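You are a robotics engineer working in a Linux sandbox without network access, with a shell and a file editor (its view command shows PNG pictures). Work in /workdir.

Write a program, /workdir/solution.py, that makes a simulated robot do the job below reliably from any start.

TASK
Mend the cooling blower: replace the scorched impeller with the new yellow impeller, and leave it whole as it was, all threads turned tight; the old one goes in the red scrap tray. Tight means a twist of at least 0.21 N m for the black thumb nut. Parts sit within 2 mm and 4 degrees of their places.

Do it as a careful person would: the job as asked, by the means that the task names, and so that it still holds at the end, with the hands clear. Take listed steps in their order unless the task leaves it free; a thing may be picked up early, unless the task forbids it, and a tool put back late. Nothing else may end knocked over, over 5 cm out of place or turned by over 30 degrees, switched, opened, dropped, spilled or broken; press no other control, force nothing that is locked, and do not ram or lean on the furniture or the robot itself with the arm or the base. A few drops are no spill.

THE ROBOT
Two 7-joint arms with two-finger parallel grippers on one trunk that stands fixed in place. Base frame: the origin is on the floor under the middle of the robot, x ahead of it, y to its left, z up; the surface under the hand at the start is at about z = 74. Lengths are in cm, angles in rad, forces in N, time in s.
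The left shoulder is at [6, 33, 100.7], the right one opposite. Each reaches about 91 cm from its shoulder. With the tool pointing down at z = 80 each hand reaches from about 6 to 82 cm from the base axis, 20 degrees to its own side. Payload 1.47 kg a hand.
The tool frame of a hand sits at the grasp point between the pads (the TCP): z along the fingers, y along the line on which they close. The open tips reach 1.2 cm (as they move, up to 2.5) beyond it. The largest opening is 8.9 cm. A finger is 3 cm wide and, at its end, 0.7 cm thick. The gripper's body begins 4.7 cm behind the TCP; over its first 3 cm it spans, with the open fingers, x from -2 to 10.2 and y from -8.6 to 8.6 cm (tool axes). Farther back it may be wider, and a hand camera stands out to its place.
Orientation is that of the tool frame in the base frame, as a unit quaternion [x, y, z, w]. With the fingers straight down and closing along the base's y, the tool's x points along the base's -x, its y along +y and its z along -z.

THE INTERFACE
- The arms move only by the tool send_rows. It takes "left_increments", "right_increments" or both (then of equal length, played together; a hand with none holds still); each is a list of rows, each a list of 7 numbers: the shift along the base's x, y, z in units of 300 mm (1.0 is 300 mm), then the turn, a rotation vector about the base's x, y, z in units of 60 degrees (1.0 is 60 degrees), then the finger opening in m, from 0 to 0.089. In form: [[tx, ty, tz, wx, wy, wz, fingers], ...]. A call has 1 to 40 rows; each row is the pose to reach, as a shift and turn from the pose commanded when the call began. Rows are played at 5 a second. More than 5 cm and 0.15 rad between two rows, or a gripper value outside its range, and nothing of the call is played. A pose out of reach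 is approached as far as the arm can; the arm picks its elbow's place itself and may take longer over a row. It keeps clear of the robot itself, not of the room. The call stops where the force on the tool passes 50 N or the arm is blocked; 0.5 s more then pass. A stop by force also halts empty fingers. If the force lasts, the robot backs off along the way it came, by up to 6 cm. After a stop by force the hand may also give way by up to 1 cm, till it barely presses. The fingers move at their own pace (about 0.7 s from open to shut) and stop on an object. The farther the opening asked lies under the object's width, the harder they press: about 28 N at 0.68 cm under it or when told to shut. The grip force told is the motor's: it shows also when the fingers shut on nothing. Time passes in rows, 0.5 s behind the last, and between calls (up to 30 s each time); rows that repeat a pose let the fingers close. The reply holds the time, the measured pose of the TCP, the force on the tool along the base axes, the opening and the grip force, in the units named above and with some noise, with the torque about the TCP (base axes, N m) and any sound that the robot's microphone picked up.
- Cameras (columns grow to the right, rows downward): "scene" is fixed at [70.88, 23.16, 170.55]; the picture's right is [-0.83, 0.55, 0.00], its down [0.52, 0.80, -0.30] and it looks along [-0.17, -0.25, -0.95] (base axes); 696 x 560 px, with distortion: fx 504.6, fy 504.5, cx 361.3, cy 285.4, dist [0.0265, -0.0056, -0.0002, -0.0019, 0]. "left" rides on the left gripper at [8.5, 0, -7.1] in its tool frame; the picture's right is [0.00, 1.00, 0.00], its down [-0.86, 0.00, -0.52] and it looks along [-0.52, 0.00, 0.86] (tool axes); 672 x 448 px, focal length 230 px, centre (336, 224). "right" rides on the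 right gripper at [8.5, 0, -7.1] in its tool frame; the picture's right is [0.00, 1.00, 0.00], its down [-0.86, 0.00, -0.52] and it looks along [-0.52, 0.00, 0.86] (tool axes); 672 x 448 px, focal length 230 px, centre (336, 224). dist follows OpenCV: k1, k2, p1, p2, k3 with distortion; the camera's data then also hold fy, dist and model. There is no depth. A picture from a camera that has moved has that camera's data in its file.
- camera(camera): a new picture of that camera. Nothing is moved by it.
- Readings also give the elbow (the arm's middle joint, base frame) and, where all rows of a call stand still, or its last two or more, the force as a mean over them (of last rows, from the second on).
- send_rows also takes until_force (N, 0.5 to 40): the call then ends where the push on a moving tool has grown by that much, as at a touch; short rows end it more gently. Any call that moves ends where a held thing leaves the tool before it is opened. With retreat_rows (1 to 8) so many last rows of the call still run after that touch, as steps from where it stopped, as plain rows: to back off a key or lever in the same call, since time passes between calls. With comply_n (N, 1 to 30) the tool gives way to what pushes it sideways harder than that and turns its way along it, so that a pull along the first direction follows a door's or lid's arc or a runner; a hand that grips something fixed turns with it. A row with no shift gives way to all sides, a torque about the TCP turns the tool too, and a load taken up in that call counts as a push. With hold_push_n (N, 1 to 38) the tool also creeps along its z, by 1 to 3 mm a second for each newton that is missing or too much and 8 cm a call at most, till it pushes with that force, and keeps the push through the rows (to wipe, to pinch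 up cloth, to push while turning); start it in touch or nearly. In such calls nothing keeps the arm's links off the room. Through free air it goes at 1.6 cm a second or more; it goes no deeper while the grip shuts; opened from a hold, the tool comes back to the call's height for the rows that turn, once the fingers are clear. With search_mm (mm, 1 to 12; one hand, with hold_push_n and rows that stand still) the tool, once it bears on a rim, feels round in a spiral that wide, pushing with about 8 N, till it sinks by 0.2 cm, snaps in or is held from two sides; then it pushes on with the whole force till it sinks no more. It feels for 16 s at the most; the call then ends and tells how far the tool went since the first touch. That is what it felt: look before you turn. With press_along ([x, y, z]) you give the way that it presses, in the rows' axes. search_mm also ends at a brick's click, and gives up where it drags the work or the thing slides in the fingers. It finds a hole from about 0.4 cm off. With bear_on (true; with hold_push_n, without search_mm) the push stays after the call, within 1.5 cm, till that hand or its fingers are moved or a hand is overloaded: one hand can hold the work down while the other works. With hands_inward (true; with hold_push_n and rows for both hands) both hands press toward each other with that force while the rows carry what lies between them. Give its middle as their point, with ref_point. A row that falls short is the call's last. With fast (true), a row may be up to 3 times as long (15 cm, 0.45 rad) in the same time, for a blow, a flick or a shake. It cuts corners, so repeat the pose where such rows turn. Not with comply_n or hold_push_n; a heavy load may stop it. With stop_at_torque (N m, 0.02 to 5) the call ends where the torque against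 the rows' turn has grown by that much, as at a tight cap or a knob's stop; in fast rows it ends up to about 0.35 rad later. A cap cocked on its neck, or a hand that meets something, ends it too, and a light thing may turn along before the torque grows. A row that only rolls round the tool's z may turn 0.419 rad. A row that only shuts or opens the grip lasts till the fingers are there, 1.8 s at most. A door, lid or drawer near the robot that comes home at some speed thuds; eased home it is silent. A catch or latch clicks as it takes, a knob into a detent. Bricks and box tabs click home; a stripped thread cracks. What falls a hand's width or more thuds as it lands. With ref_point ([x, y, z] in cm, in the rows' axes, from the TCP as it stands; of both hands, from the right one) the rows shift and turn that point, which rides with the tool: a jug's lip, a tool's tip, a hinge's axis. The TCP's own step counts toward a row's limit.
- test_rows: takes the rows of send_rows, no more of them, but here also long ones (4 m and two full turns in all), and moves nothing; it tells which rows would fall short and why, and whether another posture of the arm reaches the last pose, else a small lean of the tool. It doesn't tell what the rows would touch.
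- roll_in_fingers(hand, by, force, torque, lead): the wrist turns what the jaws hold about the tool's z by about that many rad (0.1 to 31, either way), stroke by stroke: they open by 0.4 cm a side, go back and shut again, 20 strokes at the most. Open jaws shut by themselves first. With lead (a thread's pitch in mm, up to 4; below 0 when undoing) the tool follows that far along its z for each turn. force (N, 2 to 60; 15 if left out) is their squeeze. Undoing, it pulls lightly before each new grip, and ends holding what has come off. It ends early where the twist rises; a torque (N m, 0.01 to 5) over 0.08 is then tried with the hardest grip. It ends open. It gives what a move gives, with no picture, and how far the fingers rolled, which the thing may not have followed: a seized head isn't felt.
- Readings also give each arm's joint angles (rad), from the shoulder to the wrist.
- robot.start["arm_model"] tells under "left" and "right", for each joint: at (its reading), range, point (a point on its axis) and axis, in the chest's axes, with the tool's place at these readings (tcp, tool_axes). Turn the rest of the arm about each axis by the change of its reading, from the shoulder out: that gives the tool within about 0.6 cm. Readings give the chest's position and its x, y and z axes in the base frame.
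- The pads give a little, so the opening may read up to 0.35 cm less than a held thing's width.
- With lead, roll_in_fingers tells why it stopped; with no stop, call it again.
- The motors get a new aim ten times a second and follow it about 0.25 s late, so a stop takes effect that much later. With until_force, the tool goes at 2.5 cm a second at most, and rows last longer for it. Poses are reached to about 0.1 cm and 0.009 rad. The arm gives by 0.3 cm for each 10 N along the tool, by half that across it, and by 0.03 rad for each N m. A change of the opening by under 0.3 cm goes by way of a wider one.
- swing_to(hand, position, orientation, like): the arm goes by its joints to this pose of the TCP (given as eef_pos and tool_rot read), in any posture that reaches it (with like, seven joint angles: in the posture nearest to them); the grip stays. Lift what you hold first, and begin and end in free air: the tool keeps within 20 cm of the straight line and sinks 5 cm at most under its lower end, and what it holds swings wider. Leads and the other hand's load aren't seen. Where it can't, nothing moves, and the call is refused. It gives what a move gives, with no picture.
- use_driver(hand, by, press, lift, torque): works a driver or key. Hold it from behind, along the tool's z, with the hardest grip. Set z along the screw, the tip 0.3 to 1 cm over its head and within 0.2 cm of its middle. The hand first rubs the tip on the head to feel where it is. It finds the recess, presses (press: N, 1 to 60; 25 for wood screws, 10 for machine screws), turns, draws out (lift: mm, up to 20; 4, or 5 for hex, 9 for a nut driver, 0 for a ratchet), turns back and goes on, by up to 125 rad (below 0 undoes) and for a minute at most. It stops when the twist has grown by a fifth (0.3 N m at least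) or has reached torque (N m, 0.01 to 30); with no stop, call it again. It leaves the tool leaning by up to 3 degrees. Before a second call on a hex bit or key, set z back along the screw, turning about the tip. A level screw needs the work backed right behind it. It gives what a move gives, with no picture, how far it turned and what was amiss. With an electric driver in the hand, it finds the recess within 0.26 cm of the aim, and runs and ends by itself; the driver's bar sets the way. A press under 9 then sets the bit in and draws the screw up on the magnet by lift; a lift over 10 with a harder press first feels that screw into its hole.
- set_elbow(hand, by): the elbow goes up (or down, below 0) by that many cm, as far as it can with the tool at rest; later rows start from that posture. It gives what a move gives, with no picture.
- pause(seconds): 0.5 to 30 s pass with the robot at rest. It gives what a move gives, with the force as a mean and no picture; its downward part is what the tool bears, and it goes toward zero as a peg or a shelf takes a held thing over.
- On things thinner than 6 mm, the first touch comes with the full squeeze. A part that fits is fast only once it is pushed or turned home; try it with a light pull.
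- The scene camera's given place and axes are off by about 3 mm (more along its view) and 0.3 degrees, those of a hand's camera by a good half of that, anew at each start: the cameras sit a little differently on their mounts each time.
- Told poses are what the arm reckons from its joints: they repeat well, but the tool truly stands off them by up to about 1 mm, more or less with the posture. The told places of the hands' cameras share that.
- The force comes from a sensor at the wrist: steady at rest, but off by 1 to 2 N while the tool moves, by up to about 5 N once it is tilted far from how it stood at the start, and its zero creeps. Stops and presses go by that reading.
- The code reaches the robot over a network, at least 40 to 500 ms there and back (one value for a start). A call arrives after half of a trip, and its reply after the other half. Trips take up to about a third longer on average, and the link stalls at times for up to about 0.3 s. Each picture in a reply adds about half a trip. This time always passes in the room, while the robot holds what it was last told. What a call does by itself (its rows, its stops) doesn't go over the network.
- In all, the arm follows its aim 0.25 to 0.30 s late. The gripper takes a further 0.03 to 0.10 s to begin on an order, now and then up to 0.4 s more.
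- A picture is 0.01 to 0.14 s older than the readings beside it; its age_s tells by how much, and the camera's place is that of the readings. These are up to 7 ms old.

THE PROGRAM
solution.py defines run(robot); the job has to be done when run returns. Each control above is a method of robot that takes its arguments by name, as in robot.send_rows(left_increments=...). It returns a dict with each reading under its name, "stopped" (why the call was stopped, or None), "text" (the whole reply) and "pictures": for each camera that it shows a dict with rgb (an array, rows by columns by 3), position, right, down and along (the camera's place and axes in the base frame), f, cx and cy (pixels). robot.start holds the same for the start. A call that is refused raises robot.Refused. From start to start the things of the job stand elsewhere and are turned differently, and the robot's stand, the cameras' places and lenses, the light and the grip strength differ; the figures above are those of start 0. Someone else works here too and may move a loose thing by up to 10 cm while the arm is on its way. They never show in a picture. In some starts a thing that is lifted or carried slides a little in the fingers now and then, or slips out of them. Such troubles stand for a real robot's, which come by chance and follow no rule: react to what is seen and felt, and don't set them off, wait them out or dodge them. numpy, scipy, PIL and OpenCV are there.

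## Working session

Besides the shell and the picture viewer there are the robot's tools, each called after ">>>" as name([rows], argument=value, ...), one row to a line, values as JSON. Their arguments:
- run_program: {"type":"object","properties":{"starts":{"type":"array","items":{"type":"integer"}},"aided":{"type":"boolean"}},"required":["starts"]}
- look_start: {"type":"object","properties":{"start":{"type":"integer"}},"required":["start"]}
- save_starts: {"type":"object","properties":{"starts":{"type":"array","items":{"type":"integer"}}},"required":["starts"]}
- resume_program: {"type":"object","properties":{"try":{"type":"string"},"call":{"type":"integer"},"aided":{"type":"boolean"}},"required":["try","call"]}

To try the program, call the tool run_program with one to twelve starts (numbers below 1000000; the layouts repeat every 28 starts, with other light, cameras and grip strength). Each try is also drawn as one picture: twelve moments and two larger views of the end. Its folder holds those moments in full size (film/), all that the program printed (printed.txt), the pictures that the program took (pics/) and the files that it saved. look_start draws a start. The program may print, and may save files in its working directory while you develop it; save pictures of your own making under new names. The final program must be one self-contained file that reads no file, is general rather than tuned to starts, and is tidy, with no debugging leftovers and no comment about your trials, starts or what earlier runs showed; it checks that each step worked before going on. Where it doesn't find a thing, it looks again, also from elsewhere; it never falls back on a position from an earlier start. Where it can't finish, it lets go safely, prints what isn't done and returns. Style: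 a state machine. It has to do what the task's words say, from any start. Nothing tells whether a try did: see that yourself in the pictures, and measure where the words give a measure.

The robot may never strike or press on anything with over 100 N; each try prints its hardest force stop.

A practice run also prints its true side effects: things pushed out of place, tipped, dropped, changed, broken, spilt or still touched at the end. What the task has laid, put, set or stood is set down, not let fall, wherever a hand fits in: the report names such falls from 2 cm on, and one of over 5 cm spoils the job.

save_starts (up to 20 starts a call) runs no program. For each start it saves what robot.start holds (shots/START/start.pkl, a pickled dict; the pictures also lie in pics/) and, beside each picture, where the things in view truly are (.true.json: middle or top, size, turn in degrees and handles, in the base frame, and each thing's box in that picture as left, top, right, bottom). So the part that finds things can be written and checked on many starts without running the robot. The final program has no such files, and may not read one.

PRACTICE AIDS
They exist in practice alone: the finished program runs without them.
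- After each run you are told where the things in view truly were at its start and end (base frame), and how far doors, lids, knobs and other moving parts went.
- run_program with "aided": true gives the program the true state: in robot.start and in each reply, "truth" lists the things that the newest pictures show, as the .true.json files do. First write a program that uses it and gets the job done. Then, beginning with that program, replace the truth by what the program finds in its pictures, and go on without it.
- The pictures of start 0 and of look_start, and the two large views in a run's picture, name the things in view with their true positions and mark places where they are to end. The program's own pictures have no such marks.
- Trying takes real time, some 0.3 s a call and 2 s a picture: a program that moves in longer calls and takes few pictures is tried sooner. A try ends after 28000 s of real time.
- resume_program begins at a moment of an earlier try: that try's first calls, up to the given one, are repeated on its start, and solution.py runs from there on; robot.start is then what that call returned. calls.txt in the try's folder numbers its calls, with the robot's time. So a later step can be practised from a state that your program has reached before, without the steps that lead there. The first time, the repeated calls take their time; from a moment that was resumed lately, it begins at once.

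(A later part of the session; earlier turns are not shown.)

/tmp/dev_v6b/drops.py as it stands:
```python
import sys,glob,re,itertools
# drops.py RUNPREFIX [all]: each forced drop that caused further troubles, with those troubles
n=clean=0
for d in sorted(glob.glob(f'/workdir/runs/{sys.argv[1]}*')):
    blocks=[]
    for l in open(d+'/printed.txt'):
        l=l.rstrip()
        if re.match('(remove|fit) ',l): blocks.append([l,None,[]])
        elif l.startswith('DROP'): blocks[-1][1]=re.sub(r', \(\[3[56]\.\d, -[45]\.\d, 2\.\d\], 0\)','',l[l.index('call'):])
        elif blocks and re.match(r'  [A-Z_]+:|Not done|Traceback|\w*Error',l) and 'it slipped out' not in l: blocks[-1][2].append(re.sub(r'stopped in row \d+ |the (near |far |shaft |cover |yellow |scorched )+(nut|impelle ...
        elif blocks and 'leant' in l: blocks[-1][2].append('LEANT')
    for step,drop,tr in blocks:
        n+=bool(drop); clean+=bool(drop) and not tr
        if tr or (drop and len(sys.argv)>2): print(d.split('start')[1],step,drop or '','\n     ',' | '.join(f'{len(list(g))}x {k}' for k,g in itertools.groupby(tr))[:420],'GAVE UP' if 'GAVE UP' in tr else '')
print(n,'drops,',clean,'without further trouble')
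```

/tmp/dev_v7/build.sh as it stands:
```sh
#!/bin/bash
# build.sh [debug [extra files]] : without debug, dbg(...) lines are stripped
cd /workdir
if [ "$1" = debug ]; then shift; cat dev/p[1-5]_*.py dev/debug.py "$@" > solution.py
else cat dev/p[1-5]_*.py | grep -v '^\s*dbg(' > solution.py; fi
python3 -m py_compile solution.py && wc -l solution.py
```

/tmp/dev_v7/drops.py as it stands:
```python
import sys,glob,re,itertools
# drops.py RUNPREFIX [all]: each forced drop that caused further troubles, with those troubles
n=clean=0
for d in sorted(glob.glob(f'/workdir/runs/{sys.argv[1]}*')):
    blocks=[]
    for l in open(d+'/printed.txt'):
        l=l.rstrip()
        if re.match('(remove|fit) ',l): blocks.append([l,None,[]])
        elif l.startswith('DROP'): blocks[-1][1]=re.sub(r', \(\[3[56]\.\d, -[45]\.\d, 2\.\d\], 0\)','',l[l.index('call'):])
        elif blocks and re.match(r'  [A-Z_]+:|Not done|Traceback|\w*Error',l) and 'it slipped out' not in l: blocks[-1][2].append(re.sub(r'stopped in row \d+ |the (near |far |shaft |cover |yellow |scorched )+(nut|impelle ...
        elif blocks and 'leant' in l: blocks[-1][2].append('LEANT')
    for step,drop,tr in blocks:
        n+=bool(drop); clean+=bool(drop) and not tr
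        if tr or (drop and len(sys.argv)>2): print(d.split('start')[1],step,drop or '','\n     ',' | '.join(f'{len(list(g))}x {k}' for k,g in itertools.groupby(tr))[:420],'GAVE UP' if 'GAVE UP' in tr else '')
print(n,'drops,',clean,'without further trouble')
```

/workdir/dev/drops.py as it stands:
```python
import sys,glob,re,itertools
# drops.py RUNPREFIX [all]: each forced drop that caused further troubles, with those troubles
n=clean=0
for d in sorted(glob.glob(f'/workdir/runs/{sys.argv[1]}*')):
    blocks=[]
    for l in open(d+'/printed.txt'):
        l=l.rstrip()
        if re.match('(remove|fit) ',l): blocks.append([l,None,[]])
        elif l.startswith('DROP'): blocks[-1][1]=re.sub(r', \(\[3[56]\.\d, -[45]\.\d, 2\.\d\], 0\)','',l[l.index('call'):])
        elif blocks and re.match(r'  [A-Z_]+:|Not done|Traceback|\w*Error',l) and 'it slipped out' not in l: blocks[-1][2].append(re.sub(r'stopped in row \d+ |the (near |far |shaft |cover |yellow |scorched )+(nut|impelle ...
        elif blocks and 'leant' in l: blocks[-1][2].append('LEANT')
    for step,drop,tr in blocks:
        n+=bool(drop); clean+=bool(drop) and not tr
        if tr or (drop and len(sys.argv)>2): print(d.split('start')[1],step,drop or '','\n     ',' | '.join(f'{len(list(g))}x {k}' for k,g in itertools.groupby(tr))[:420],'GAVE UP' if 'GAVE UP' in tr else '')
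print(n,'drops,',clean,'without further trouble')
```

```bash
cd /workdir && ls && wc -l dev/p*.py && python3 dev/drops.py 026
```

```text
__pycache__
dev
pics
runs
shots
solution.py
start0
summ.py
   74 dev/p1_head.py
  344 dev/p2_vision.py
  217 dev/p3_arm.py
  195 dev/p4_bench.py
  851 dev/p5_job.py
    9 dev/pic.py
 1690 total
113 remove the cover call 212 from [-0.8, 2.4, 16.3] to [([-4.6, 12.9, 1.5], 180)] 
      13x LOCATE: the fingers met something over the cover | 1x GAVE UP GAVE UP
116 fit the shaft nut call 420 from [-7.1, -5.8, 13.7] to [([-3.8, -9.7, 0.6], 180)] 
      4x LOCATE:  is not to be seen | 1x GAVE UP GAVE UP
117 remove the far cover nut call 156 from [4.8, 14.4, 12.0] to [([5.0, 14.5, 0.7], 0)] 
      1x LOCATE:  is no longer where it was seen 
118 fit the shaft nut call 409 from [0.0, 0.0, 13.8] to [([0.1, 0.2, 10.3], 69)] 
      1x SET_ASIDE:  has slid in the fingers | 3x LOCATE:  is not to be seen | 1x GAVE UP GAVE UP
119 remove the far cover nut call 190 from [6.8, 0.0, 14.3] to [([6.8, 0.0, 9.3], 0)] 
      1x UNSCREW: the fingers missed  | 3x LOCATE:  is not to be seen | 1x GAVE UP GAVE UP
120 remove the near cover nut  
      1x LOCATE: the fingers missed  | 4x LOCATE:  had fallen over 
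120 remove the far cover nut call 287 from [5.4, 5.6, 14.3] to [([8.7, 7.6, 1.2], 160)] 
      3x LOCATE:  had fallen over 
120 remove the cover call 399 from [-2.2, 1.6, 16.3] to [([-4.6, 17.6, 2.2], 163)] 
      1x LOCATE: the fingers missed the cover | 12x LOCATE: the fingers met something over the cover | 1x GAVE UP GAVE UP
122 remove the near cover nut call 88 from [-17.6, 13.6, 14.4] to [([-14.5, 13.5, 0.7], 180)] 
      2x LOCATE:  had fallen over 
122 remove the shaft nut call 369 from [-4.2, -3.2, 13.6] to [([-0.2, -3.5, 7.7], 177)] 
      4x LOCATE:  is not to be seen | 1x GAVE UP GAVE UP
123 remove the far cover nut call 161 from [16.8, -5.6, 13.8] to [([21.3, -2.2, 0.7], 180)] 
      13x LOCATE:  had fallen over | 1x GAVE UP GAVE UP
124 fit the shaft nut call 375 from [-21.5, -14.5, 9.3] to [([-21.5, -14.4, 0.7], 0), ([-16.3, -7.0, 0.7], 0)] 
      1x LOCATE:  is no longer where it was seen 
124 fit the far cover nut call 549 from [6.8, -0.0, 14.1] to [([4.1, -2.0, 8.6], 180), ([-16.3, -7.0, 0.7], 0)] 
      3x LOCATE:  had fallen over 
126 remove the scorched impeller call 330 from [-17.8, 1.7, 8.9] to [([-17.8, 1.7, 2.0], 0)] 
      1x LOCATE:  is no longer where it was seen | 1x LOCATE: the fingers met something over  | 1x LOCATE: the fingers missed  
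126 fit the cover  
      1x SET_ASIDE: has slid in the fingers 
45 drops, 32 without further trouble
```

```bash
cd /workdir && dev/build.sh && cmp solution.py /tmp/solution_v7.py && echo same && cat dev/p1_head.py dev/p2_vision.py
```

```text
1666 solution.py
same
"""Replace the scorched impeller of a cooling blower with the new yellow one.

Lengths are in cm and headings in degrees, in the robot's base frame.
"""
from dataclasses import dataclass, replace
from enum import Enum, auto
from functools import cache
from itertools import product
from typing import Callable

import cv2
import numpy as np
from scipy import ndimage
from scipy.optimize import least_squares
from scipy.spatial import KDTree
from scipy.spatial.transform import Rotation

UP = np.array([0.0, 0.0, 1.0])
BENCH_ABOUT = 74.0
LEAFLET_TOP, LEAFLET_SLOPE = 27.0, 2.1

# The blower: heights over the bench, places in its own axes (x along its studs).
STUD_OFFSET = 6.8
IMPELLER_SEAT = 5.0
COVER_SEAT = 7.4
COVER_NUT_SEAT = 7.8
SHAFT_NUT_SEAT = 8.2
OPEN_TOP = 9.7
HOUSING_BORE = 4.7
PLATE_HALF, PLATE_TOP = (8.8, 6.5), 0.8
DUCT_MIDDLE, DUCT_HALF = (-3.0, -6.9), (2.2, 1.8)
COVER_THICKNESS = 0.4
NUT_HEIGHT = 1.5
TRAY_SIZE, TRAY_RIM, TRAY_FLOOR = (11.0, 14.0), 3.6, 0.4

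# The threads: heights over a nut's seat.
PITCH = 0.125
THREAD_TOP = 0.85
STUD_TOP = 1.2


def unit(heading):
    """The level unit vector(s) of a heading."""
    angle = np.radians(heading)
    return np.stack([np.cos(angle), np.sin(angle), np.zeros_like(angle)], -1)


def heading_of(vector):
    return float(np.degrees(np.arctan2(vector[1], vector[0])))


def wrap(angle):
    return (angle + 180.0) % 360.0 - 180.0


def turned(points, heading):
    """Points (x, y) or (x, y, z) turned about the vertical, as (x, y, z)."""
    points = np.asarray(points, float)
    level = points[..., :1] * unit(heading) + points[..., 1:2] * unit(heading + 90.0)
    return level + points[..., 2:] * UP if points.shape[-1] == 3 else level


def circle(radius, count=12):
    return radius * unit(np.linspace(0.0, 360.0, count, endpoint=False))


def at_height(point, z):
    return np.array([point[0], point[1], z], float)


def apart(a, b):
    """The level distance between points."""
    return np.linalg.norm(np.asarray(a)[..., :2] - np.asarray(b)[..., :2], axis=-1)


# ------------------------------------------------------------------ pictures

class Grid:
    """A square of cells on a level plane; rows run along y, columns along x."""

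    def __init__(self, middle, half, step):
        self.middle, self.step, self.n = np.array(middle, float), step, int(round(half / step))
        x, y = np.meshgrid(*[np.arange(-self.n, self.n + 1) * step] * 2)
        self.points = self.middle + np.stack([x, y, np.zeros_like(x)], -1)

    def cells(self, points):
        """Column and row of each point."""
        cells = np.round((np.asarray(points)[..., :2] - self.middle[:2]) / self.step) + self.n
        return np.clip(cells, 0, 2 * self.n).astype(np.int32)

    def read(self, values, points):
        cells = self.cells(points)
        return values[cells[..., 1], cells[..., 0]]

    def inside(self, outline):
        mask = np.zeros(self.points.shape[:2], np.uint8)
        return cv2.fillConvexPoly(mask, cv2.convexHull(self.cells(outline)), 1).astype(bool)


class View:
    """A picture and its camera; mount is a correction (shift, turn) in the camera's axes."""

    def __init__(self, picture, mount=(0.0,) * 6):
        axes = np.array([picture["right"], picture["down"], picture["along"]], float)
        self.picture = picture
        self.position = np.asarray(picture["position"], float) + np.asarray(mount[:3]) @ axes
        self.axes = Rotation.from_rotvec(mount[3:]).as_matrix() @ axes

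    def project(self, points):
        local = (np.asarray(points) - self.position) @ self.axes.T
        depth = np.maximum(local[..., 2], 0.1)
        x, y = local[..., 0] / depth, local[..., 1] / depth
        lens = self.picture
        if lens.get("dist") is not None:
            k1, k2, p1, p2, k3 = lens["dist"]
            x, y = np.clip(x, -1.2, 1.2), np.clip(y, -1.2, 1.2)
            r2 = x * x + y * y
            gain = 1 + k1 * r2 + k2 * r2 ** 2 + k3 * r2 ** 3
            x, y = (x * gain + 2 * p1 * x * y + p2 * (r2 + 2 * x * x),
                    y * gain + 2 * p2 * x * y + p1 * (r2 + 2 * y * y))
        return np.stack([lens["f"] * x + lens["cx"], lens.get("fy", lens["f"]) * y + lens["cy"]], -1)

    def colours(self, points):
        """The colours seen at an array (rows by columns) of points; black outside the picture."""
        pixels = self.project(points).astype(np.float32)
        image = np.asarray(self.picture["rgb"], np.float32)
        return np.maximum(cv2.remap(image, pixels[..., 0], pixels[..., 1], cv2.INTER_CUBIC), 0)

    def slide(self, point, z):
        """The point at height z on the line of sight through a point."""
        ray = point - self.position
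        return self.position + ray * (z - self.position[2]) / ray[2]

    def pixel_size(self, point):
        return float(np.linalg.norm(point - self.position)) / self.picture["f"]


def is_green(rgb):
    r, g, b = np.moveaxis(rgb, -1, 0)
    return (2 * g - r - b > 0.045 * (r + g + b + 30)) & (g > r) & (g > 0.98 * b)


def is_yellow(rgb, depth=0.25):
    r, g, b = np.moveaxis(rgb, -1, 0)
    return (g - b > depth * (g + 25)) & (r > 0.95 * g) & (g > 0.62 * r)


def is_yellowish(rgb):
    """Yellow, also where glare has washed it out."""
    return is_yellow(rgb) | (is_yellow(rgb, 0.12) & (brightness(rgb) > 110))


def is_red(rgb):
    r, g, b = np.moveaxis(rgb, -1, 0)
    return (r - np.maximum(g, b) > 0.22 * (r + 25)) & (g - b < 0.4 * (r - g))


def is_black(rgb):
    """Black, also where glare has turned it grey."""
    return (brightness(rgb) < 105) & (np.ptp(rgb, axis=-1) < 8 + 0.25 * brightness(rgb)) & ~is_green(rgb)


def is_scorched(rgb):
    r, g, _ = np.moveaxis(rgb, -1, 0)
    return (r > g) & (g > 0.5 * r) & (r < 130) & ~is_yellow(rgb)


def brightness(rgb):
    return rgb.mean(-1)


def whiteness(rgb):
    return rgb.min(-1)


def blueness(rgb):
    r, g, b = np.moveaxis(rgb, -1, 0)
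    return (b - r) / (b + r + 1e-6) * (b > 1.08 * g)


def brassiness(rgb):
    return np.maximum(rgb @ np.array([0.6, 0.4, -0.5], np.float32), 0)


@dataclass(frozen=True)
class Mark:
    """A round edge on top of a part, with radii where it is light and where it is dark."""
    radius: float
    light: float
    dark: float
    shade: Callable
    contrast: float
    hidden: int = 1     # of twelve directions, so many may lack the contrast


BRASS_RING = Mark(0.63, 0.5, 0.98, brassiness, 0.22)
NEW_BORE = Mark(0.39, 0.62, 0.2, brassiness, 0.08, hidden=3)
OLD_BORE = Mark(0.39, 0.62, 0.2, brightness, 0.05, hidden=3)
INLET = Mark(2.35, 2.55, 2.17, whiteness, 0.08, hidden=5)


def spot_marks(view, mark, near, within):
    """Likely middles of a mark on the plane through near, as (contrast, point), best first."""
    step = 0.04 if within < 4 else 0.1
    grid = Grid(near, within + max(mark.light, mark.dark), step)
    shade = np.log(cv2.GaussianBlur(mark.shade(view.colours(grid.points)), (0, 0), 0.05 / step) + 12)

    def around(offset):
        return np.roll(shade, tuple(-np.round(offset[1::-1] / step).astype(int)), (0, 1))

    steps = np.sort([around(mark.light * way) - around(mark.dark * way)
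                     for way in unit(np.arange(15.0, 360.0, 30.0))], 0)
    score = steps[:7].mean(0)
    peaks = (score == ndimage.maximum_filter(score, int(1.5 / step))) & (steps[mark.hidden] > mark.contrast)
    peaks &= apart(grid.points, near) <= within
    return sorted(zip(score[peaks].tolist(), grid.points[peaks]), key=lambda peak: -peak[0])[:40]


def find_edges(view, shade, points, ways, span):
    """How far from each point along its way the picture darkens most, and how sharply."""
    offsets = np.linspace(-span, span, 61)
    step = offsets[1] - offsets[0]
    profile = shade(view.colours(points[:, None] + offsets[:, None] * ways[:, None]))
    blur = 0.6 * view.pixel_size(points[0]) / step
    fall = -ndimage.gaussian_filter1d(profile, blur, axis=1, order=1, mode="nearest")
    sharpest = fall.max(1)
    close = np.abs(np.arange(len(offsets)) - fall.argmax(1)[:, None]) <= 2.5 * blur
    weight = np.maximum(fall - 0.6 * sharpest[:, None], 0) * close + 1e-9
    return weight @ offsets / weight.sum(1), np.maximum(sharpest, 0)


def robust_fit(terms, values, strength, tolerance):
    """A linear fit that ignores strays; also gives the share of values that agree with it."""
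    trust = np.minimum(strength / (np.percentile(strength, 70) + 1e-9), 1.0)
    weight = trust
    for scale in np.geomspace(5 * tolerance, tolerance, 8):
        answer = np.linalg.lstsq(terms * weight[:, None], values * weight, rcond=None)[0]
        miss = values - terms @ answer
        weight = trust / (1 + (miss / scale) ** 2)
    return answer, float(np.mean((np.abs(miss) < 1.5 * tolerance) & (trust > 0.15)))


def fit_mark(view, mark, point):
    """The exact middle of a mark that lies about at a point, or None."""
    ways = unit(np.arange(0.0, 360.0, 5.0))
    sign = np.sign(mark.dark - mark.light)
    pixel = view.pixel_size(point)
    for _ in range(3):
        found, strength = find_edges(view, mark.shade, point + mark.radius * ways, sign * ways, 0.13 + pixel)
        (dx, dy, wider), share = robust_fit(ways + UP, sign * found, strength, 0.4 * pixel)
        point = point + [dx, dy, 0.0]
    return point if share > 0.5 and abs(wider) < 0.05 + 0.5 * pixel else None


def find_mark(view, mark, near, within):
    for _, point in spot_marks(view, mark, near, within)[:3]:
        point = fit_mark(view, mark, point)
        if point is not None:
            return point
    return None


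def cross_sights(sightings):
    """The point nearest to the lines of sight of (view, point) pairs, and its widest miss."""
    across, origins = [], []
    for view, point in sightings:
        ray = (point - view.position) / np.linalg.norm(point - view.position)
        across.append(np.eye(3) - np.outer(ray, ray))
        origins.append(across[-1] @ view.position)
    point = np.linalg.lstsq(np.vstack(across), np.hstack(origins), rcond=None)[0]
    return point, max(np.linalg.norm(a @ point - o) for a, o in zip(across, origins))


def range_marks(view, other, mark, near, within, rises):
    """The middles of marks that two views agree on, at any of some heights over near."""
    for level in near[2] + rises:
        for _, point in spot_marks(view, mark, view.slide(near, level), within)[:8]:
            point = fit_mark(view, mark, point)
            match = None if point is None else find_mark(other, mark, point, 0.6)
            if match is not None:
                middle, miss = cross_sights([(view, point), (other, match)])
                if miss < 0.1 and abs(middle[2] - level) < 1.0:
                    yield middle


def cover_outline():
    """Evenly spaced points round the cover, anticlockwise, in the blower's axes."""
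    ring = circle(1.0, 72)[:, :2]
    corners = np.vstack([5.2 * ring, 1.2 * ring + [STUD_OFFSET, 0], 1.2 * ring - [STUD_OFFSET, 0], [[-5.1, -5.2]]])
    hull = cv2.convexHull(corners.astype(np.float32))[:, 0]
    hull = np.vstack([hull, hull[:1]])
    run = np.r_[0, np.cumsum(np.linalg.norm(np.diff(hull, axis=0), axis=1))]
    marks = np.linspace(0, run[-1], 140, endpoint=False)
    return np.stack([np.interp(marks, run, hull[:, 0]), np.interp(marks, run, hull[:, 1])], -1)


COVER_OUTLINE = cover_outline()


def blobs(grid, mask, least, most, fill=True):
    """The points of each patch of a mask whose area lies between two bounds, largest first."""
    mask = ndimage.binary_closing(mask, iterations=2)
    labels, _ = ndimage.label(ndimage.binary_opening(ndimage.binary_fill_holes(mask) if fill else mask, iterations=2))
    areas = np.bincount(labels.ravel()) * grid.step ** 2
    return [grid.points[labels == k] for k in np.argsort(-areas) if k and least < areas[k] < most]


def find_blower(view, near, within):
    """The middle between the two cover nuts of the closed blower and its heading, or None."""
    rings = spot_marks(view, BRASS_RING, near, within)
    on_cover = [[-4.2, 0], [4.2, 0], [0, 4.3], [0, -4.3], [-3.5, -3.8], [3, 2.6], [-3, 2.6], [3, -2.6]]
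    on_duct = np.array(DUCT_MIDDLE) + [[0, 0], [1, 1], [1, -1], [-1, 1], [-1, -1]]
    best, found = 0.0, None
    for contrast_a, a in rings:
        for contrast_b, b in rings:
            if abs(apart(a, b) - 2 * STUD_OFFSET) > 0.9:
                continue
            middle, heading = (a + b) / 2, heading_of(b - a)
            plate = middle - NUT_HEIGHT * UP
            cover = np.median(view.colours(plate + turned([on_cover], heading))[0], 0) + 1
            duct = np.median(blueness(view.colours(plate + turned([on_duct], heading)) / cover))
            nuts = view.colours(np.array([a, b])[:, None] + unit(np.arange(0.0, 360.0, 45.0)))
            score = contrast_a + contrast_b + duct
            if score > best and duct > 0.07 and whiteness(cover) > 1.5 * np.median(brightness(nuts)):
                best, found = score, (middle, heading)
    return found


def find_tray(view, near, within):
    """The corners of the tray's rim, or None."""
    grid = Grid(near, within + 10, 0.2)
    for points in blobs(grid, is_red(view.colours(grid.points)), 70, 280):
        box = cv2.minAreaRect(points[:, :2].astype(np.float32))
        spare = np.sort(box[1]) - TRAY_SIZE
        if spare.min() > -1.0 and spare.max() < 3.0:
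            return np.c_[cv2.boxPoints(box), np.full(4, near[2])]
    return None


def tray_has_moved(view, tray):
    """Whether there is mat inside the rim that the tray had, or red outside it."""
    grid = Grid(tray.mean(0), 13.0, 0.2)
    rgb, inside = view.colours(grid.points), grid.inside(tray)
    changed = is_green(rgb) & ndimage.binary_erosion(inside, iterations=3)
    changed |= is_red(rgb) & ~ndimage.binary_dilation(inside, iterations=6)
    return bool(blobs(grid, changed, 6, np.inf))


def tray_is_filled(view, tray):
    """Whether something of an impeller's size lies in the tray."""
    grid = Grid(tray.mean(0), 10.0, 0.2)
    inside = ndimage.binary_erosion(grid.inside(tray), iterations=3)
    return bool(blobs(grid, inside & is_scorched(view.colours(grid.points)), 12, 70))


def find_yellow(view, near, within):
    """The middles of round yellow patches of an impeller's size."""
    grid = Grid(near, within + 5, 0.2)
    rgb, found = view.colours(grid.points), []
    for points in blobs(grid, is_yellow(rgb), 12, 65) + blobs(grid, is_yellowish(rgb), 24, 65):
        middle, radius = cv2.minEnclosingCircle(points[:, :2].astype(np.float32))
        if 2.8 < radius < 5.2:
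            found.append(at_height(middle, near[2]))
    return found


def find_discs(view, radius, tint, near, within):
    """Discs that may lie any way up, as (middle, heading of the axis if on edge, else None)."""
    grid = Grid(near, within + radius, 0.1)
    rgb = cv2.blur(view.colours(grid.points), (3, 3))
    for mask in (tint(rgb), tint(rgb) & (brightness(rgb) < 70), ~is_green(rgb)):
        for points in blobs(grid, mask, radius ** 2, 4.8 * radius ** 2, fill=False):
            middle, sides, angle = cv2.minAreaRect(points[:, :2].astype(np.float32))
            filled = len(points) / np.prod(np.array(sides) / grid.step + 1)
            if 1.7 < max(sides) / radius < 2.3 and min(sides) > 1.45 and 0.55 < filled < 0.85:
                axis = angle + 90.0 * (sides[0] > sides[1])
                yield at_height(middle, near[2]), axis if min(sides) < 0.78 * max(sides) else None


def shows_blades(view, top):
    """Whether an impeller's twelve blades show round the top of its hub."""
    rings = top - 1.2 * UP + np.array([circle(radius, 96) for radius in (2.1, 2.35, 2.6)])
    ripple = np.abs(np.fft.rfft(np.log(brightness(view.colours(rings)) + 12))).mean(0) / 48
    return ripple[10:15].max() > 0.035


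def find_cover(view, near, within):
    """The middle and heading of a cover whose plate lies at near's height, or None."""
    grid, stencil = Grid(near, within + 10, 0.25), Grid((0, 0, 0), 9.5, 0.25)
    rgb = view.colours(grid.points)
    mat = is_green(rgb)
    if not mat.any():
        return None
    pale = (whiteness(rgb) > 1.2 * np.median(brightness(rgb)[mat])) & ~mat & ~is_red(rgb) & ~is_yellow(rgb)
    best, found = 0.6, None
    for heading in np.arange(-180.0, 180.0, 4.0):
        shape = stencil.inside(turned(COVER_OUTLINE, heading))
        plate = shape & (apart(stencil.points, (0, 0)) > 3.6)
        border = ndimage.binary_dilation(shape, iterations=4) & ~shape
        pattern = (plate / plate.sum() - border / border.sum()).astype(np.float32)
        score = cv2.filter2D(pale.astype(np.float32), -1, pattern, borderType=cv2.BORDER_CONSTANT)
        if score.max() > best:
            best, found = score.max(), (grid.points[np.unravel_index(score.argmax(), score.shape)], heading)
    return found and fit_cover(view, *found)


def fit_cover(view, middle, heading):
    """The cover's middle and heading, refined on the edge of its plate, or None."""
    for span in (0.7, 0.4, 0.3):
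        rim = turned(COVER_OUTLINE, heading)
        ways = np.cross(np.roll(rim, -1, 0) - np.roll(rim, 1, 0), UP)
        ways /= np.linalg.norm(ways, axis=1, keepdims=True)
        found, strength = find_edges(view, whiteness, middle + rim, ways, span)
        terms = np.c_[ways[:, :2], np.cross(rim, ways)[:, 2], np.sum(rim * ways, 1)]
        (dx, dy, turn, _), share = robust_fit(terms, found, strength, 0.6 * view.pixel_size(middle))
        middle, heading = middle + [dx, dy, 0.0], heading + np.degrees(turn)
    return (middle, heading) if share > 0.5 else None
```

```bash
cd /workdir && cat dev/p3_arm.py dev/p4_bench.py
```

```text
# ------------------------------------------------------------------ arms

class Trouble(Exception):
    """A step did not work; a weightier trouble is tried again less often."""
    weight = 1


class Missed(Trouble):
    """The fingers did not find a part as it should be."""


class Slipped(Trouble):
    """What the hand held has left it."""


class Blocked(Trouble):
    """The arm has met something."""
    weight = 3


class Lost(Trouble):
    """A part is not found anywhere."""
    weight = 4


@dataclass(frozen=True)
class Pose:
    """The TCP, the heading of the hand's camera side and the lean of the fingers that way."""
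    place: np.ndarray
    heading: float
    lean: float = 0.0

    @property
    def axes(self):
        ahead, lean = unit(self.heading), np.radians(self.lean)
        return np.stack([np.cos(lean) * ahead + np.sin(lean) * UP, unit(self.heading - 90.0),
                         np.sin(lean) * ahead - np.cos(lean) * UP], 1)

    def raised(self, by):
        return replace(self, place=self.place + by * UP)

    def at_least(self, z):
        return self.raised(max(z - self.place[2], 0.0))

    def path_to(self, goal):
        """Poses a row apart along the straight way to a goal."""
        shift, turn, tilt = goal.place - self.place, goal.heading - self.heading, goal.lean - self.lean
        count = int(max(np.linalg.norm(shift) / 3.0, np.hypot(turn, tilt) / 7.0)) + 1
        return [Pose(self.place + share * shift, self.heading + share * turn, self.lean + share * tilt)
                for share in np.arange(1, count + 1) / count]


def tip_length(opening):
    """How far the finger tips reach beyond the TCP."""
    return float(np.interp(opening, [0.0, 1.5, 2.8, 4.0, 6.0, 7.5, 8.9], [2.44, 2.52, 2.5, 2.42, 2.11, 1.73, 1.22]))


@cache
def hand_points(opening):
    """Points on the outside of the hand and on its camera's line of sight to the pads, in tool axes."""
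    half, tip = opening / 2, tip_length(opening)
    finger = ((0, tip), (0.7, tip), (1.2, tip - 2), (2.2, tip - 4.5), (4.2, -4.7), (6.0 - 0.4 * half, -4.7))
    points = [(x, side * (half + out), z) for x in (-1.5, 0, 1.5) for side in (-1, 1) for out, z in finger]
    points += [(x, y, -4.7) for x in np.arange(-2, 11, 1.5) for y in np.linspace(-1, 1, 7) * (5.3 if x < 3 else 3)]
    points += [(x, y, -7.7) for x in (-6.5, -4) for y in (-2.2, 0, 2.2)]
    points += [(*(6.0 * way[:2]), z) for way in unit(np.arange(0.0, 360.0, 30.0)) for z in (-12, -16, -20, -25)]
    points += [(x, 0.0, 1.0 - x) for x in np.arange(1.0, 5.5, 0.5)]
    return np.array(points)


class Arm:
    OPEN = 8.9
    CAMERA = np.array([8.5, 0.0, -7.1])
    MAX_ROLL = 130.0
    GIRTH = 8.7     # room that the forearm and its joints need round their line

    def __init__(self, robot, side, rest, rest_heading):
        self.robot, self.side, self.reply = robot, side, robot.start
        model = robot.start["arm_model"][side]
        joints = np.array(model["point"])
        self.shoulder = robot.start["chest position"] + joints[0] @ np.array(robot.start["chest axes"])
        self.upper_arm, self.forearm = np.linalg.norm(joints[3] - joints[0]), np.linalg.norm(joints[4] - joints[3])
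        self.crook = np.arccos((joints[4] - joints[3]) @ model["axis"][4] / self.forearm)
        wrist_to_tcp = model["tcp"] - joints[4]
        self.wrist_back = wrist_to_tcp @ model["tool_axes"][2]
        self.wrist_aside = np.sqrt(wrist_to_tcp @ wrist_to_tcp - self.wrist_back ** 2)
        self.reach = self.upper_arm + self.forearm + self.wrist_aside
        self.rest = Pose(self.shoulder + rest, rest_heading)
        self.mount = np.zeros(6)
        self.opening = self.OPEN
        self.held_width = None
        self.wary = False       # whether it feels its way through free air

    def reading(self, name):
        return np.array(self.reply[f"{self.side}_{name}"], float)

    @property
    def place(self):
        return self.reading("eef_pos")

    @property
    def axes(self):
        return Rotation.from_quat(self.reading("tool_rot")).as_matrix()

    @property
    def pose(self):
        axes = self.axes
        heading = self.unwrap(heading_of(axes[:, 1]) + 90.0, self.place)
        return Pose(self.place, heading, float(np.degrees(np.arctan2(axes[2, 0], -axes[2, 2]))))

    @property
    def is_flipped(self):
        """Whether the forearm has rolled over, as it may where the wrist is straight."""
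        return abs(self.reading("joint angles")[4]) > np.pi / 2

    def bearing(self, place):
        """The heading from the shoulder to a place: there the wrist is mid-range."""
        return heading_of(place - self.shoulder)

    def unwrap(self, heading, place):
        return self.bearing(place) + wrap(heading - self.bearing(place))

    def limb(self, pose):
        """Points from the wrist to the raised elbow in a pose; None if the arm cannot take the pose so."""
        along = pose.axes[:, 2]
        wrist = pose.place - self.wrist_back * along - self.shoulder
        aside = wrist - (wrist @ along) * along
        wrist -= self.wrist_aside * aside / np.linalg.norm(aside)
        stretch, swerve = np.linalg.norm(wrist), pose.heading - self.bearing(pose.place)
        if not 20.0 < stretch < self.upper_arm + self.forearm - 1.0 or abs(swerve) > self.MAX_ROLL:
            return None
        slope = np.arccos((self.forearm ** 2 + stretch ** 2 - self.upper_arm ** 2) / (2 * self.forearm * stretch))
        slope -= np.arcsin(wrist[2] / stretch)
        forward, sideways, _ = pose.lean * unit(swerve)
        bend = 90.0 - forward - np.degrees(slope + self.crook)
        if abs(sideways) >= max(0.8 * bend, 4.0):
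            return None
        elbow = wrist + self.forearm * (np.sin(slope) * UP - np.cos(slope) * unit(heading_of(wrist)))
        return self.shoulder + np.linspace(wrist, elbow, 5)

    def reaches(self, pose):
        return self.limb(pose) is not None

    def look(self):
        return View(self.robot.camera(camera=self.side)["pictures"][self.side], self.mount)

    def row(self, shift=(0, 0, 0), turn=(0, 0, 0)):
        return [*(np.asarray(shift) / 30.0).tolist(), *(np.degrees(turn) / 60.0).tolist(),
                min(self.opening / 100.0, 0.089)]

    def play(self, rows, **options):
        """Play rows; True if a stop that was asked for ended them."""
        options = {name: value for name, value in options.items() if value is not None}
        self.reply = self.robot.send_rows(**{f"{self.side}_increments": rows}, **options)
        stopped = self.reply["stopped"]
        if self.held_width and ("left the tool" in (stopped or "") or self.reading("grip_width") < self.held_width / 3):
            self.held_width = None
            raise Slipped("it slipped out of the fingers")
        if stopped and ("blocked" in stopped or "limit" in stopped):
            raise Blocked(stopped)
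        if stopped and "asked" not in stopped and "search_mm" not in options:
            raise Trouble(stopped)
        return bool(stopped)

    def grip(self, opening):
        self.opening = opening
        self.play([self.row()])
        return float(self.reading("grip_width"))

    def release(self, opening):
        self.held_width = None
        self.grip(opening)

    def move(self, goal):
        """Go straight to a pose through free air."""
        self.raise_elbow()
        path = self.pose.path_to(goal)
        for first in range(0, len(path), 24):
            place, axes = self.place, self.axes
            if self.play([self.row(pose.place - place, Rotation.from_matrix(pose.axes @ axes.T).as_rotvec())
                          for pose in path[first:first + 24]], until_force=12.0 if self.wary else None):
                self.shift(2.0 * UP)
                raise Blocked(f"the {self.side} hand met something on its way")
        if np.linalg.norm(self.place - goal.place) > 0.8:
            raise Trouble(f"the {self.side} hand fell short of its aim")

    def swing_to_rest(self):
        like = np.array(self.robot.start[f"{self.side}_joint angles"]) * [1, 1, 0, 1, 0, 1, 0]
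        self.reply = self.robot.swing_to(hand=self.side, position=self.rest.place.tolist(), like=like.tolist(),
                                         orientation=Rotation.from_matrix(self.rest.axes).as_quat().tolist())

    def shift(self, by, pace=1.0, guard=None):
        """Shift the hand without turning it; True if it met a force of guard newtons first."""
        count = min(int(np.linalg.norm(by) / pace) + 1, 40)
        return self.play([self.row(np.asarray(by) * (k + 1) / count) for k in range(count)], until_force=guard)

    def align(self, target, offset, tolerance=0.03):
        """Nudge a point that rides with the tool onto a target."""
        for _ in range(5):
            miss = target - self.place - self.axes @ offset
            if np.linalg.norm(miss[:2]) < tolerance and abs(miss[2]) < 0.15:
                break
            self.shift(0.8 * miss)

    def turn_rows(self, angle, rise, per_row):
        count = int(abs(angle) / per_row) + 1
        return [self.row(share * rise * UP, share * np.radians(angle) * UP)
                for share in np.arange(1, count + 1) / count]

    def raise_elbow(self, tolerance=6.0):
        """Bring the elbow back up if it has swung so far to one side, or less far where it is low."""
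        elbow = self.reading("elbow") - self.shoulder
        if abs(elbow @ unit(self.bearing(self.place) + 90.0)) > np.clip(elbow[2] - 7.0, 1.5, tolerance):
            self.robot.set_elbow(hand=self.side, by=15)
            self.play([self.row()] * 2)


# ------------------------------------------------------------------ parts and bench

@dataclass(frozen=True)
class Kind:
    """A part's shape and how it is held; heights are over its foot."""
    mark: Mark
    radius: float
    height: float
    width: float        # between the pads
    opening: float      # of the fingers as they come and go
    tips: float         # height of the finger tips
    entry: float        # height over its seat at which it meets its stud
    engaged: float      # and below which it is on that stud
    sag: float          # room under it while it is carried, in case it slides in the fingers
    tint: Callable = None
    bladed: bool = False

    def upset(self, on_edge):
        """The same part when it has fallen over, to be taken by its rim."""
        width = 2 * self.radius
        return replace(self, width=width, opening=width + 1.6, tips=width - 2.4 if on_edge else 0.15,
                       sag=self.radius + 1.0)


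NUT = Kind(BRASS_RING, 1.4, NUT_HEIGHT, 2.8, 4.0, 0.25, STUD_TOP, THREAD_TOP + 0.13, 1.2, is_black)
COVER = Kind(INLET, 8.0, 3.0, 5.6, 7.2, 0.8, STUD_TOP + COVER_THICKNESS, 0.15, 3.6)
NEW_IMPELLER = Kind(NEW_BORE, 3.4, 3.2, 1.8, 3.4, 2.17, STUD_TOP + 3.2, 0.15, 1.6, is_yellowish, bladed=True)
OLD_IMPELLER = replace(NEW_IMPELLER, mark=OLD_BORE, tint=is_scorched)


class Lie(Enum):
    ON_MAT = auto()         # upright
    ASTRAY = auto()         # about upright, on something else
    UPSIDE_DOWN = auto()
    ON_EDGE = auto()


@dataclass(eq=False)
class Part:
    name: str
    kind: Kind
    seat: np.ndarray = None     # middle of its foot when it is fitted
    foot: np.ndarray = None     # middle of its foot while it lies loose
    heading: float = 0.0
    fitted: bool = True
    lie: Lie = Lie.ON_MAT

    def outline(self, foot, heading):
        if self.kind is COVER:
            return foot + turned(COVER_OUTLINE[::4], heading)
        return foot + circle(self.kind.radius)

    def is_on_stud(self, foot, slack=0.0):
        return foot[2] - self.seat[2] < self.kind.engaged + slack and apart(foot, self.seat) < 0.35 + slack

    @property
    def top(self):
        """The middle of its top, or None while it is carried or not yet found."""
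        foot = self.seat if self.fitted else self.foot
        return None if foot is None else foot + self.kind.height * UP

    def tops(self):
        """The outlines of its upper faces."""
        if self.kind is not COVER:
            return [self.outline(self.top, self.heading)]
        return [self.outline(self.top - (COVER.height - COVER_THICKNESS) * UP, self.heading),
                self.top + circle(COVER.width / 2)]


@dataclass(frozen=True)
class Hold:
    """How an arm has a part: its foot in tool axes and its heading less the hand's."""
    arm: Arm
    kind: Kind
    lean: float
    offset: np.ndarray
    twist: float = -90.0
    seen: np.ndarray = None     # its mark, in the axes of the hand's camera
    exact: bool = True          # False for a hold that only serves to move the part to a better place

    @classmethod
    def of(cls, arm, kind, lean):
        """A leaning hand takes the part nearer to the low corner of its pads."""
        axes = Pose(UP, 0.0, lean).axes
        inward = np.clip(0.2 / np.tan(np.radians(max(lean, 1.0))), 0.3, 1.5)
        return cls(arm, kind, lean, [-1.5, 0.0, tip_length(kind.width)] + np.array([inward, 0.0, -kind.tips]) @ axes)

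    @classmethod
    def rolling(cls, arm, kind, lean, on_edge):
        """An upset part is taken by its middle with the very tips, so that they stay off the mat as it rolls."""
        ahead, height = (-0.7, 0.82 * kind.radius) if on_edge else (0.4, 0.35 * kind.height)
        offset = [ahead, 0.0, tip_length(kind.width)] - height * UP @ Pose(UP, 0.0, lean).axes
        return cls(arm, kind, lean, offset, twist=0.0)

    def rolled(self, from_edge):
        """The same hold once the hand has leant over as far as it can."""
        lean, middles = 59.0, (0.5 * self.kind.height, self.kind.radius)
        before, after = middles[::-1] if from_edge else middles
        middle = self.offset + before * UP @ Pose(UP, 0.0, self.lean).axes
        return replace(self, lean=lean, offset=middle - after * UP @ Pose(UP, 0.0, lean).axes)

    def pose(self, foot, heading):
        pose = Pose(foot, self.arm.unwrap(heading, foot), self.lean)
        return replace(pose, place=foot - pose.axes @ self.offset)

    @property
    def foot(self):
        return self.arm.place + self.arm.axes @ self.offset


def rectangle(middle, half):
    return np.array(middle) + np.array(half) * [[1, 1], [-1, 1], [-1, -1], [1, -1]]


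class Bench:
    """Where the green mat is bare and how high things stand on it."""

    def __init__(self, views, blower, heading):
        self.grid = grid = Grid(blower, 48.0, 0.4)
        self.bare = self.bare_mat(views)
        patches = blobs(grid, self.bare, 40, np.inf)
        if not patches:
            raise Trouble("the mat is not in view")
        self.top = grid.inside(np.vstack(patches))
        self.from_edge = grid.step * ndimage.distance_transform_edt(self.top)
        self.leaflet, self.fixed = self.find_leaflet(), np.zeros(self.bare.shape)
        self.leaflet_face = KDTree((grid.points + self.leaflet[..., None] * UP)[self.leaflet > 0])
        self.own_ground = self.bare.copy()      # what is not taken up by things of other jobs
        shapes = [(rectangle((0, 0), PLATE_HALF), PLATE_TOP), (rectangle(DUCT_MIDDLE, DUCT_HALF), COVER_NUT_SEAT),
                  (COVER_OUTLINE, COVER_SEAT), (circle(HOUSING_BORE, 24), IMPELLER_SEAT)]
        shapes += [(circle(0.3) + [x, 0, 0], SHAFT_NUT_SEAT + STUD_TOP) for x in (-STUD_OFFSET, 0, STUD_OFFSET)]
        for outline, height in shapes:
            self.fixed[grid.inside(blower + turned(outline, heading))] = height
        self.known = self.heights = self.room = self.from_tall = None

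    def bare_mat(self, views):
        fine = Grid(self.grid.middle, 48.0, self.grid.step / 2)
        seen = [is_green(cv2.blur(view.colours(fine.points), (3, 3))[::2, ::2]) for view in views]
        return ndimage.binary_closing(np.any([ndimage.binary_opening(mask, iterations=2) for mask in seen], 0))

    def find_leaflet(self):
        """The heights of a ramp behind the longest straight edge that faces the blower."""
        grid, offsets = self.grid, self.grid.points - self.grid.middle
        core = grid.step * ndimage.distance_transform_edt(~self.bare) > 4.5
        bulky = ~self.bare & (grid.step * ndimage.distance_transform_edt(~core) < 6.5)
        away = np.linalg.norm(offsets, axis=-1) + 1e-9
        facing = grid.read(self.bare, grid.points - 0.6 * offsets / away[..., None])
        foot = offsets[bulky & facing & (away < 33.0) & (self.from_edge > 2.0)]
        normals = circle(1.0, 360)
        votes = np.array([np.histogram(foot @ normal, 80, (0.0, 32.0))[0] for normal in normals])
        way, distance = np.unravel_index(ndimage.uniform_filter1d(votes * 1.0, 2).argmax(), votes.shape)
        behind = offsets @ normals[way] - 0.4 * distance + 0.2
        standing = grid.read(bulky, grid.points - (behind[..., None] - 1.2) * normals[way])
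        return np.clip(LEAFLET_SLOPE * behind, 0.0, LEAFLET_TOP) * ndimage.binary_dilation(standing, iterations=2)

    def footprint(self, outline):
        return ndimage.binary_dilation(self.grid.inside(outline), iterations=2)

    def furnish(self, tray, tops, leaving=None):
        """Enter the tray and the outlines of the parts' tops; what is leaving is no obstacle.

        Whatever else hides the mat is taken to rise from its edges as steeply as the leaflet.
        """
        grid = self.grid
        heights = self.fixed.copy()
        if tray is not None:
            inside = grid.inside(tray)
            heights[inside] = TRAY_RIM
            heights[ndimage.binary_erosion(inside, iterations=2)] = TRAY_FLOOR
        for outline in tops:
            heights = np.maximum(heights, (outline[0, 2] - grid.middle[2]) * grid.inside(outline))
        bare = self.bare if leaving is None else self.bare | self.footprint(leaving)
        self.own_ground |= ndimage.binary_dilation(bare | (heights > 0), iterations=2)
        self.known, heights = np.where(self.leaflet > 0, np.inf, heights), np.maximum(heights, self.leaflet)
        unknown = self.top & ~bare & (heights == 0)
        rise = LEAFLET_SLOPE * grid.step * (ndimage.distance_transform_edt(unknown) - 1)
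        heights = np.maximum(heights, np.clip(rise, 0, LEAFLET_TOP))
        self.heights = np.dstack([heights, ndimage.maximum_filter(heights, 3)])
        self.room = grid.step * ndimage.distance_transform_edt(bare & (heights == 0))
        self.from_tall = grid.step * ndimage.distance_transform_edt(heights < TRAY_RIM + 1.0)

    def may_hold(self, view, point):
        """Whether what a view shows at a point can be a part of this job and not a drawing on the leaflet."""
        line = np.linspace(point, view.position, 100)
        hidden = self.grid.middle[2] + self.grid.read(self.leaflet, line) > line[:, 2] + 1.0
        return bool(self.grid.read(self.own_ground, point)) and not hidden.any()

    def crowding(self, arm, pose, opening, margin):
        """How much the hand lacks, all told, of a margin over what stands by it, and the forearm over the leaflet."""
        points, limb = pose.place + hand_points(opening) @ pose.axes.T, arm.limb(pose)
        under = self.grid.read(self.heights, points)
        lack = np.clip(self.grid.middle[2] + under + margin - points[:, 2:], 0.0, 2.0) * (under > 0)
        gap = np.inf if limb is None else self.leaflet_face.query(limb, distance_upper_bound=15.0)[0].min()
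        return float(lack.sum(0) @ [1.0, 0.3] + 2.0 * max(Arm.GIRTH + margin - gap, 0.0))
```

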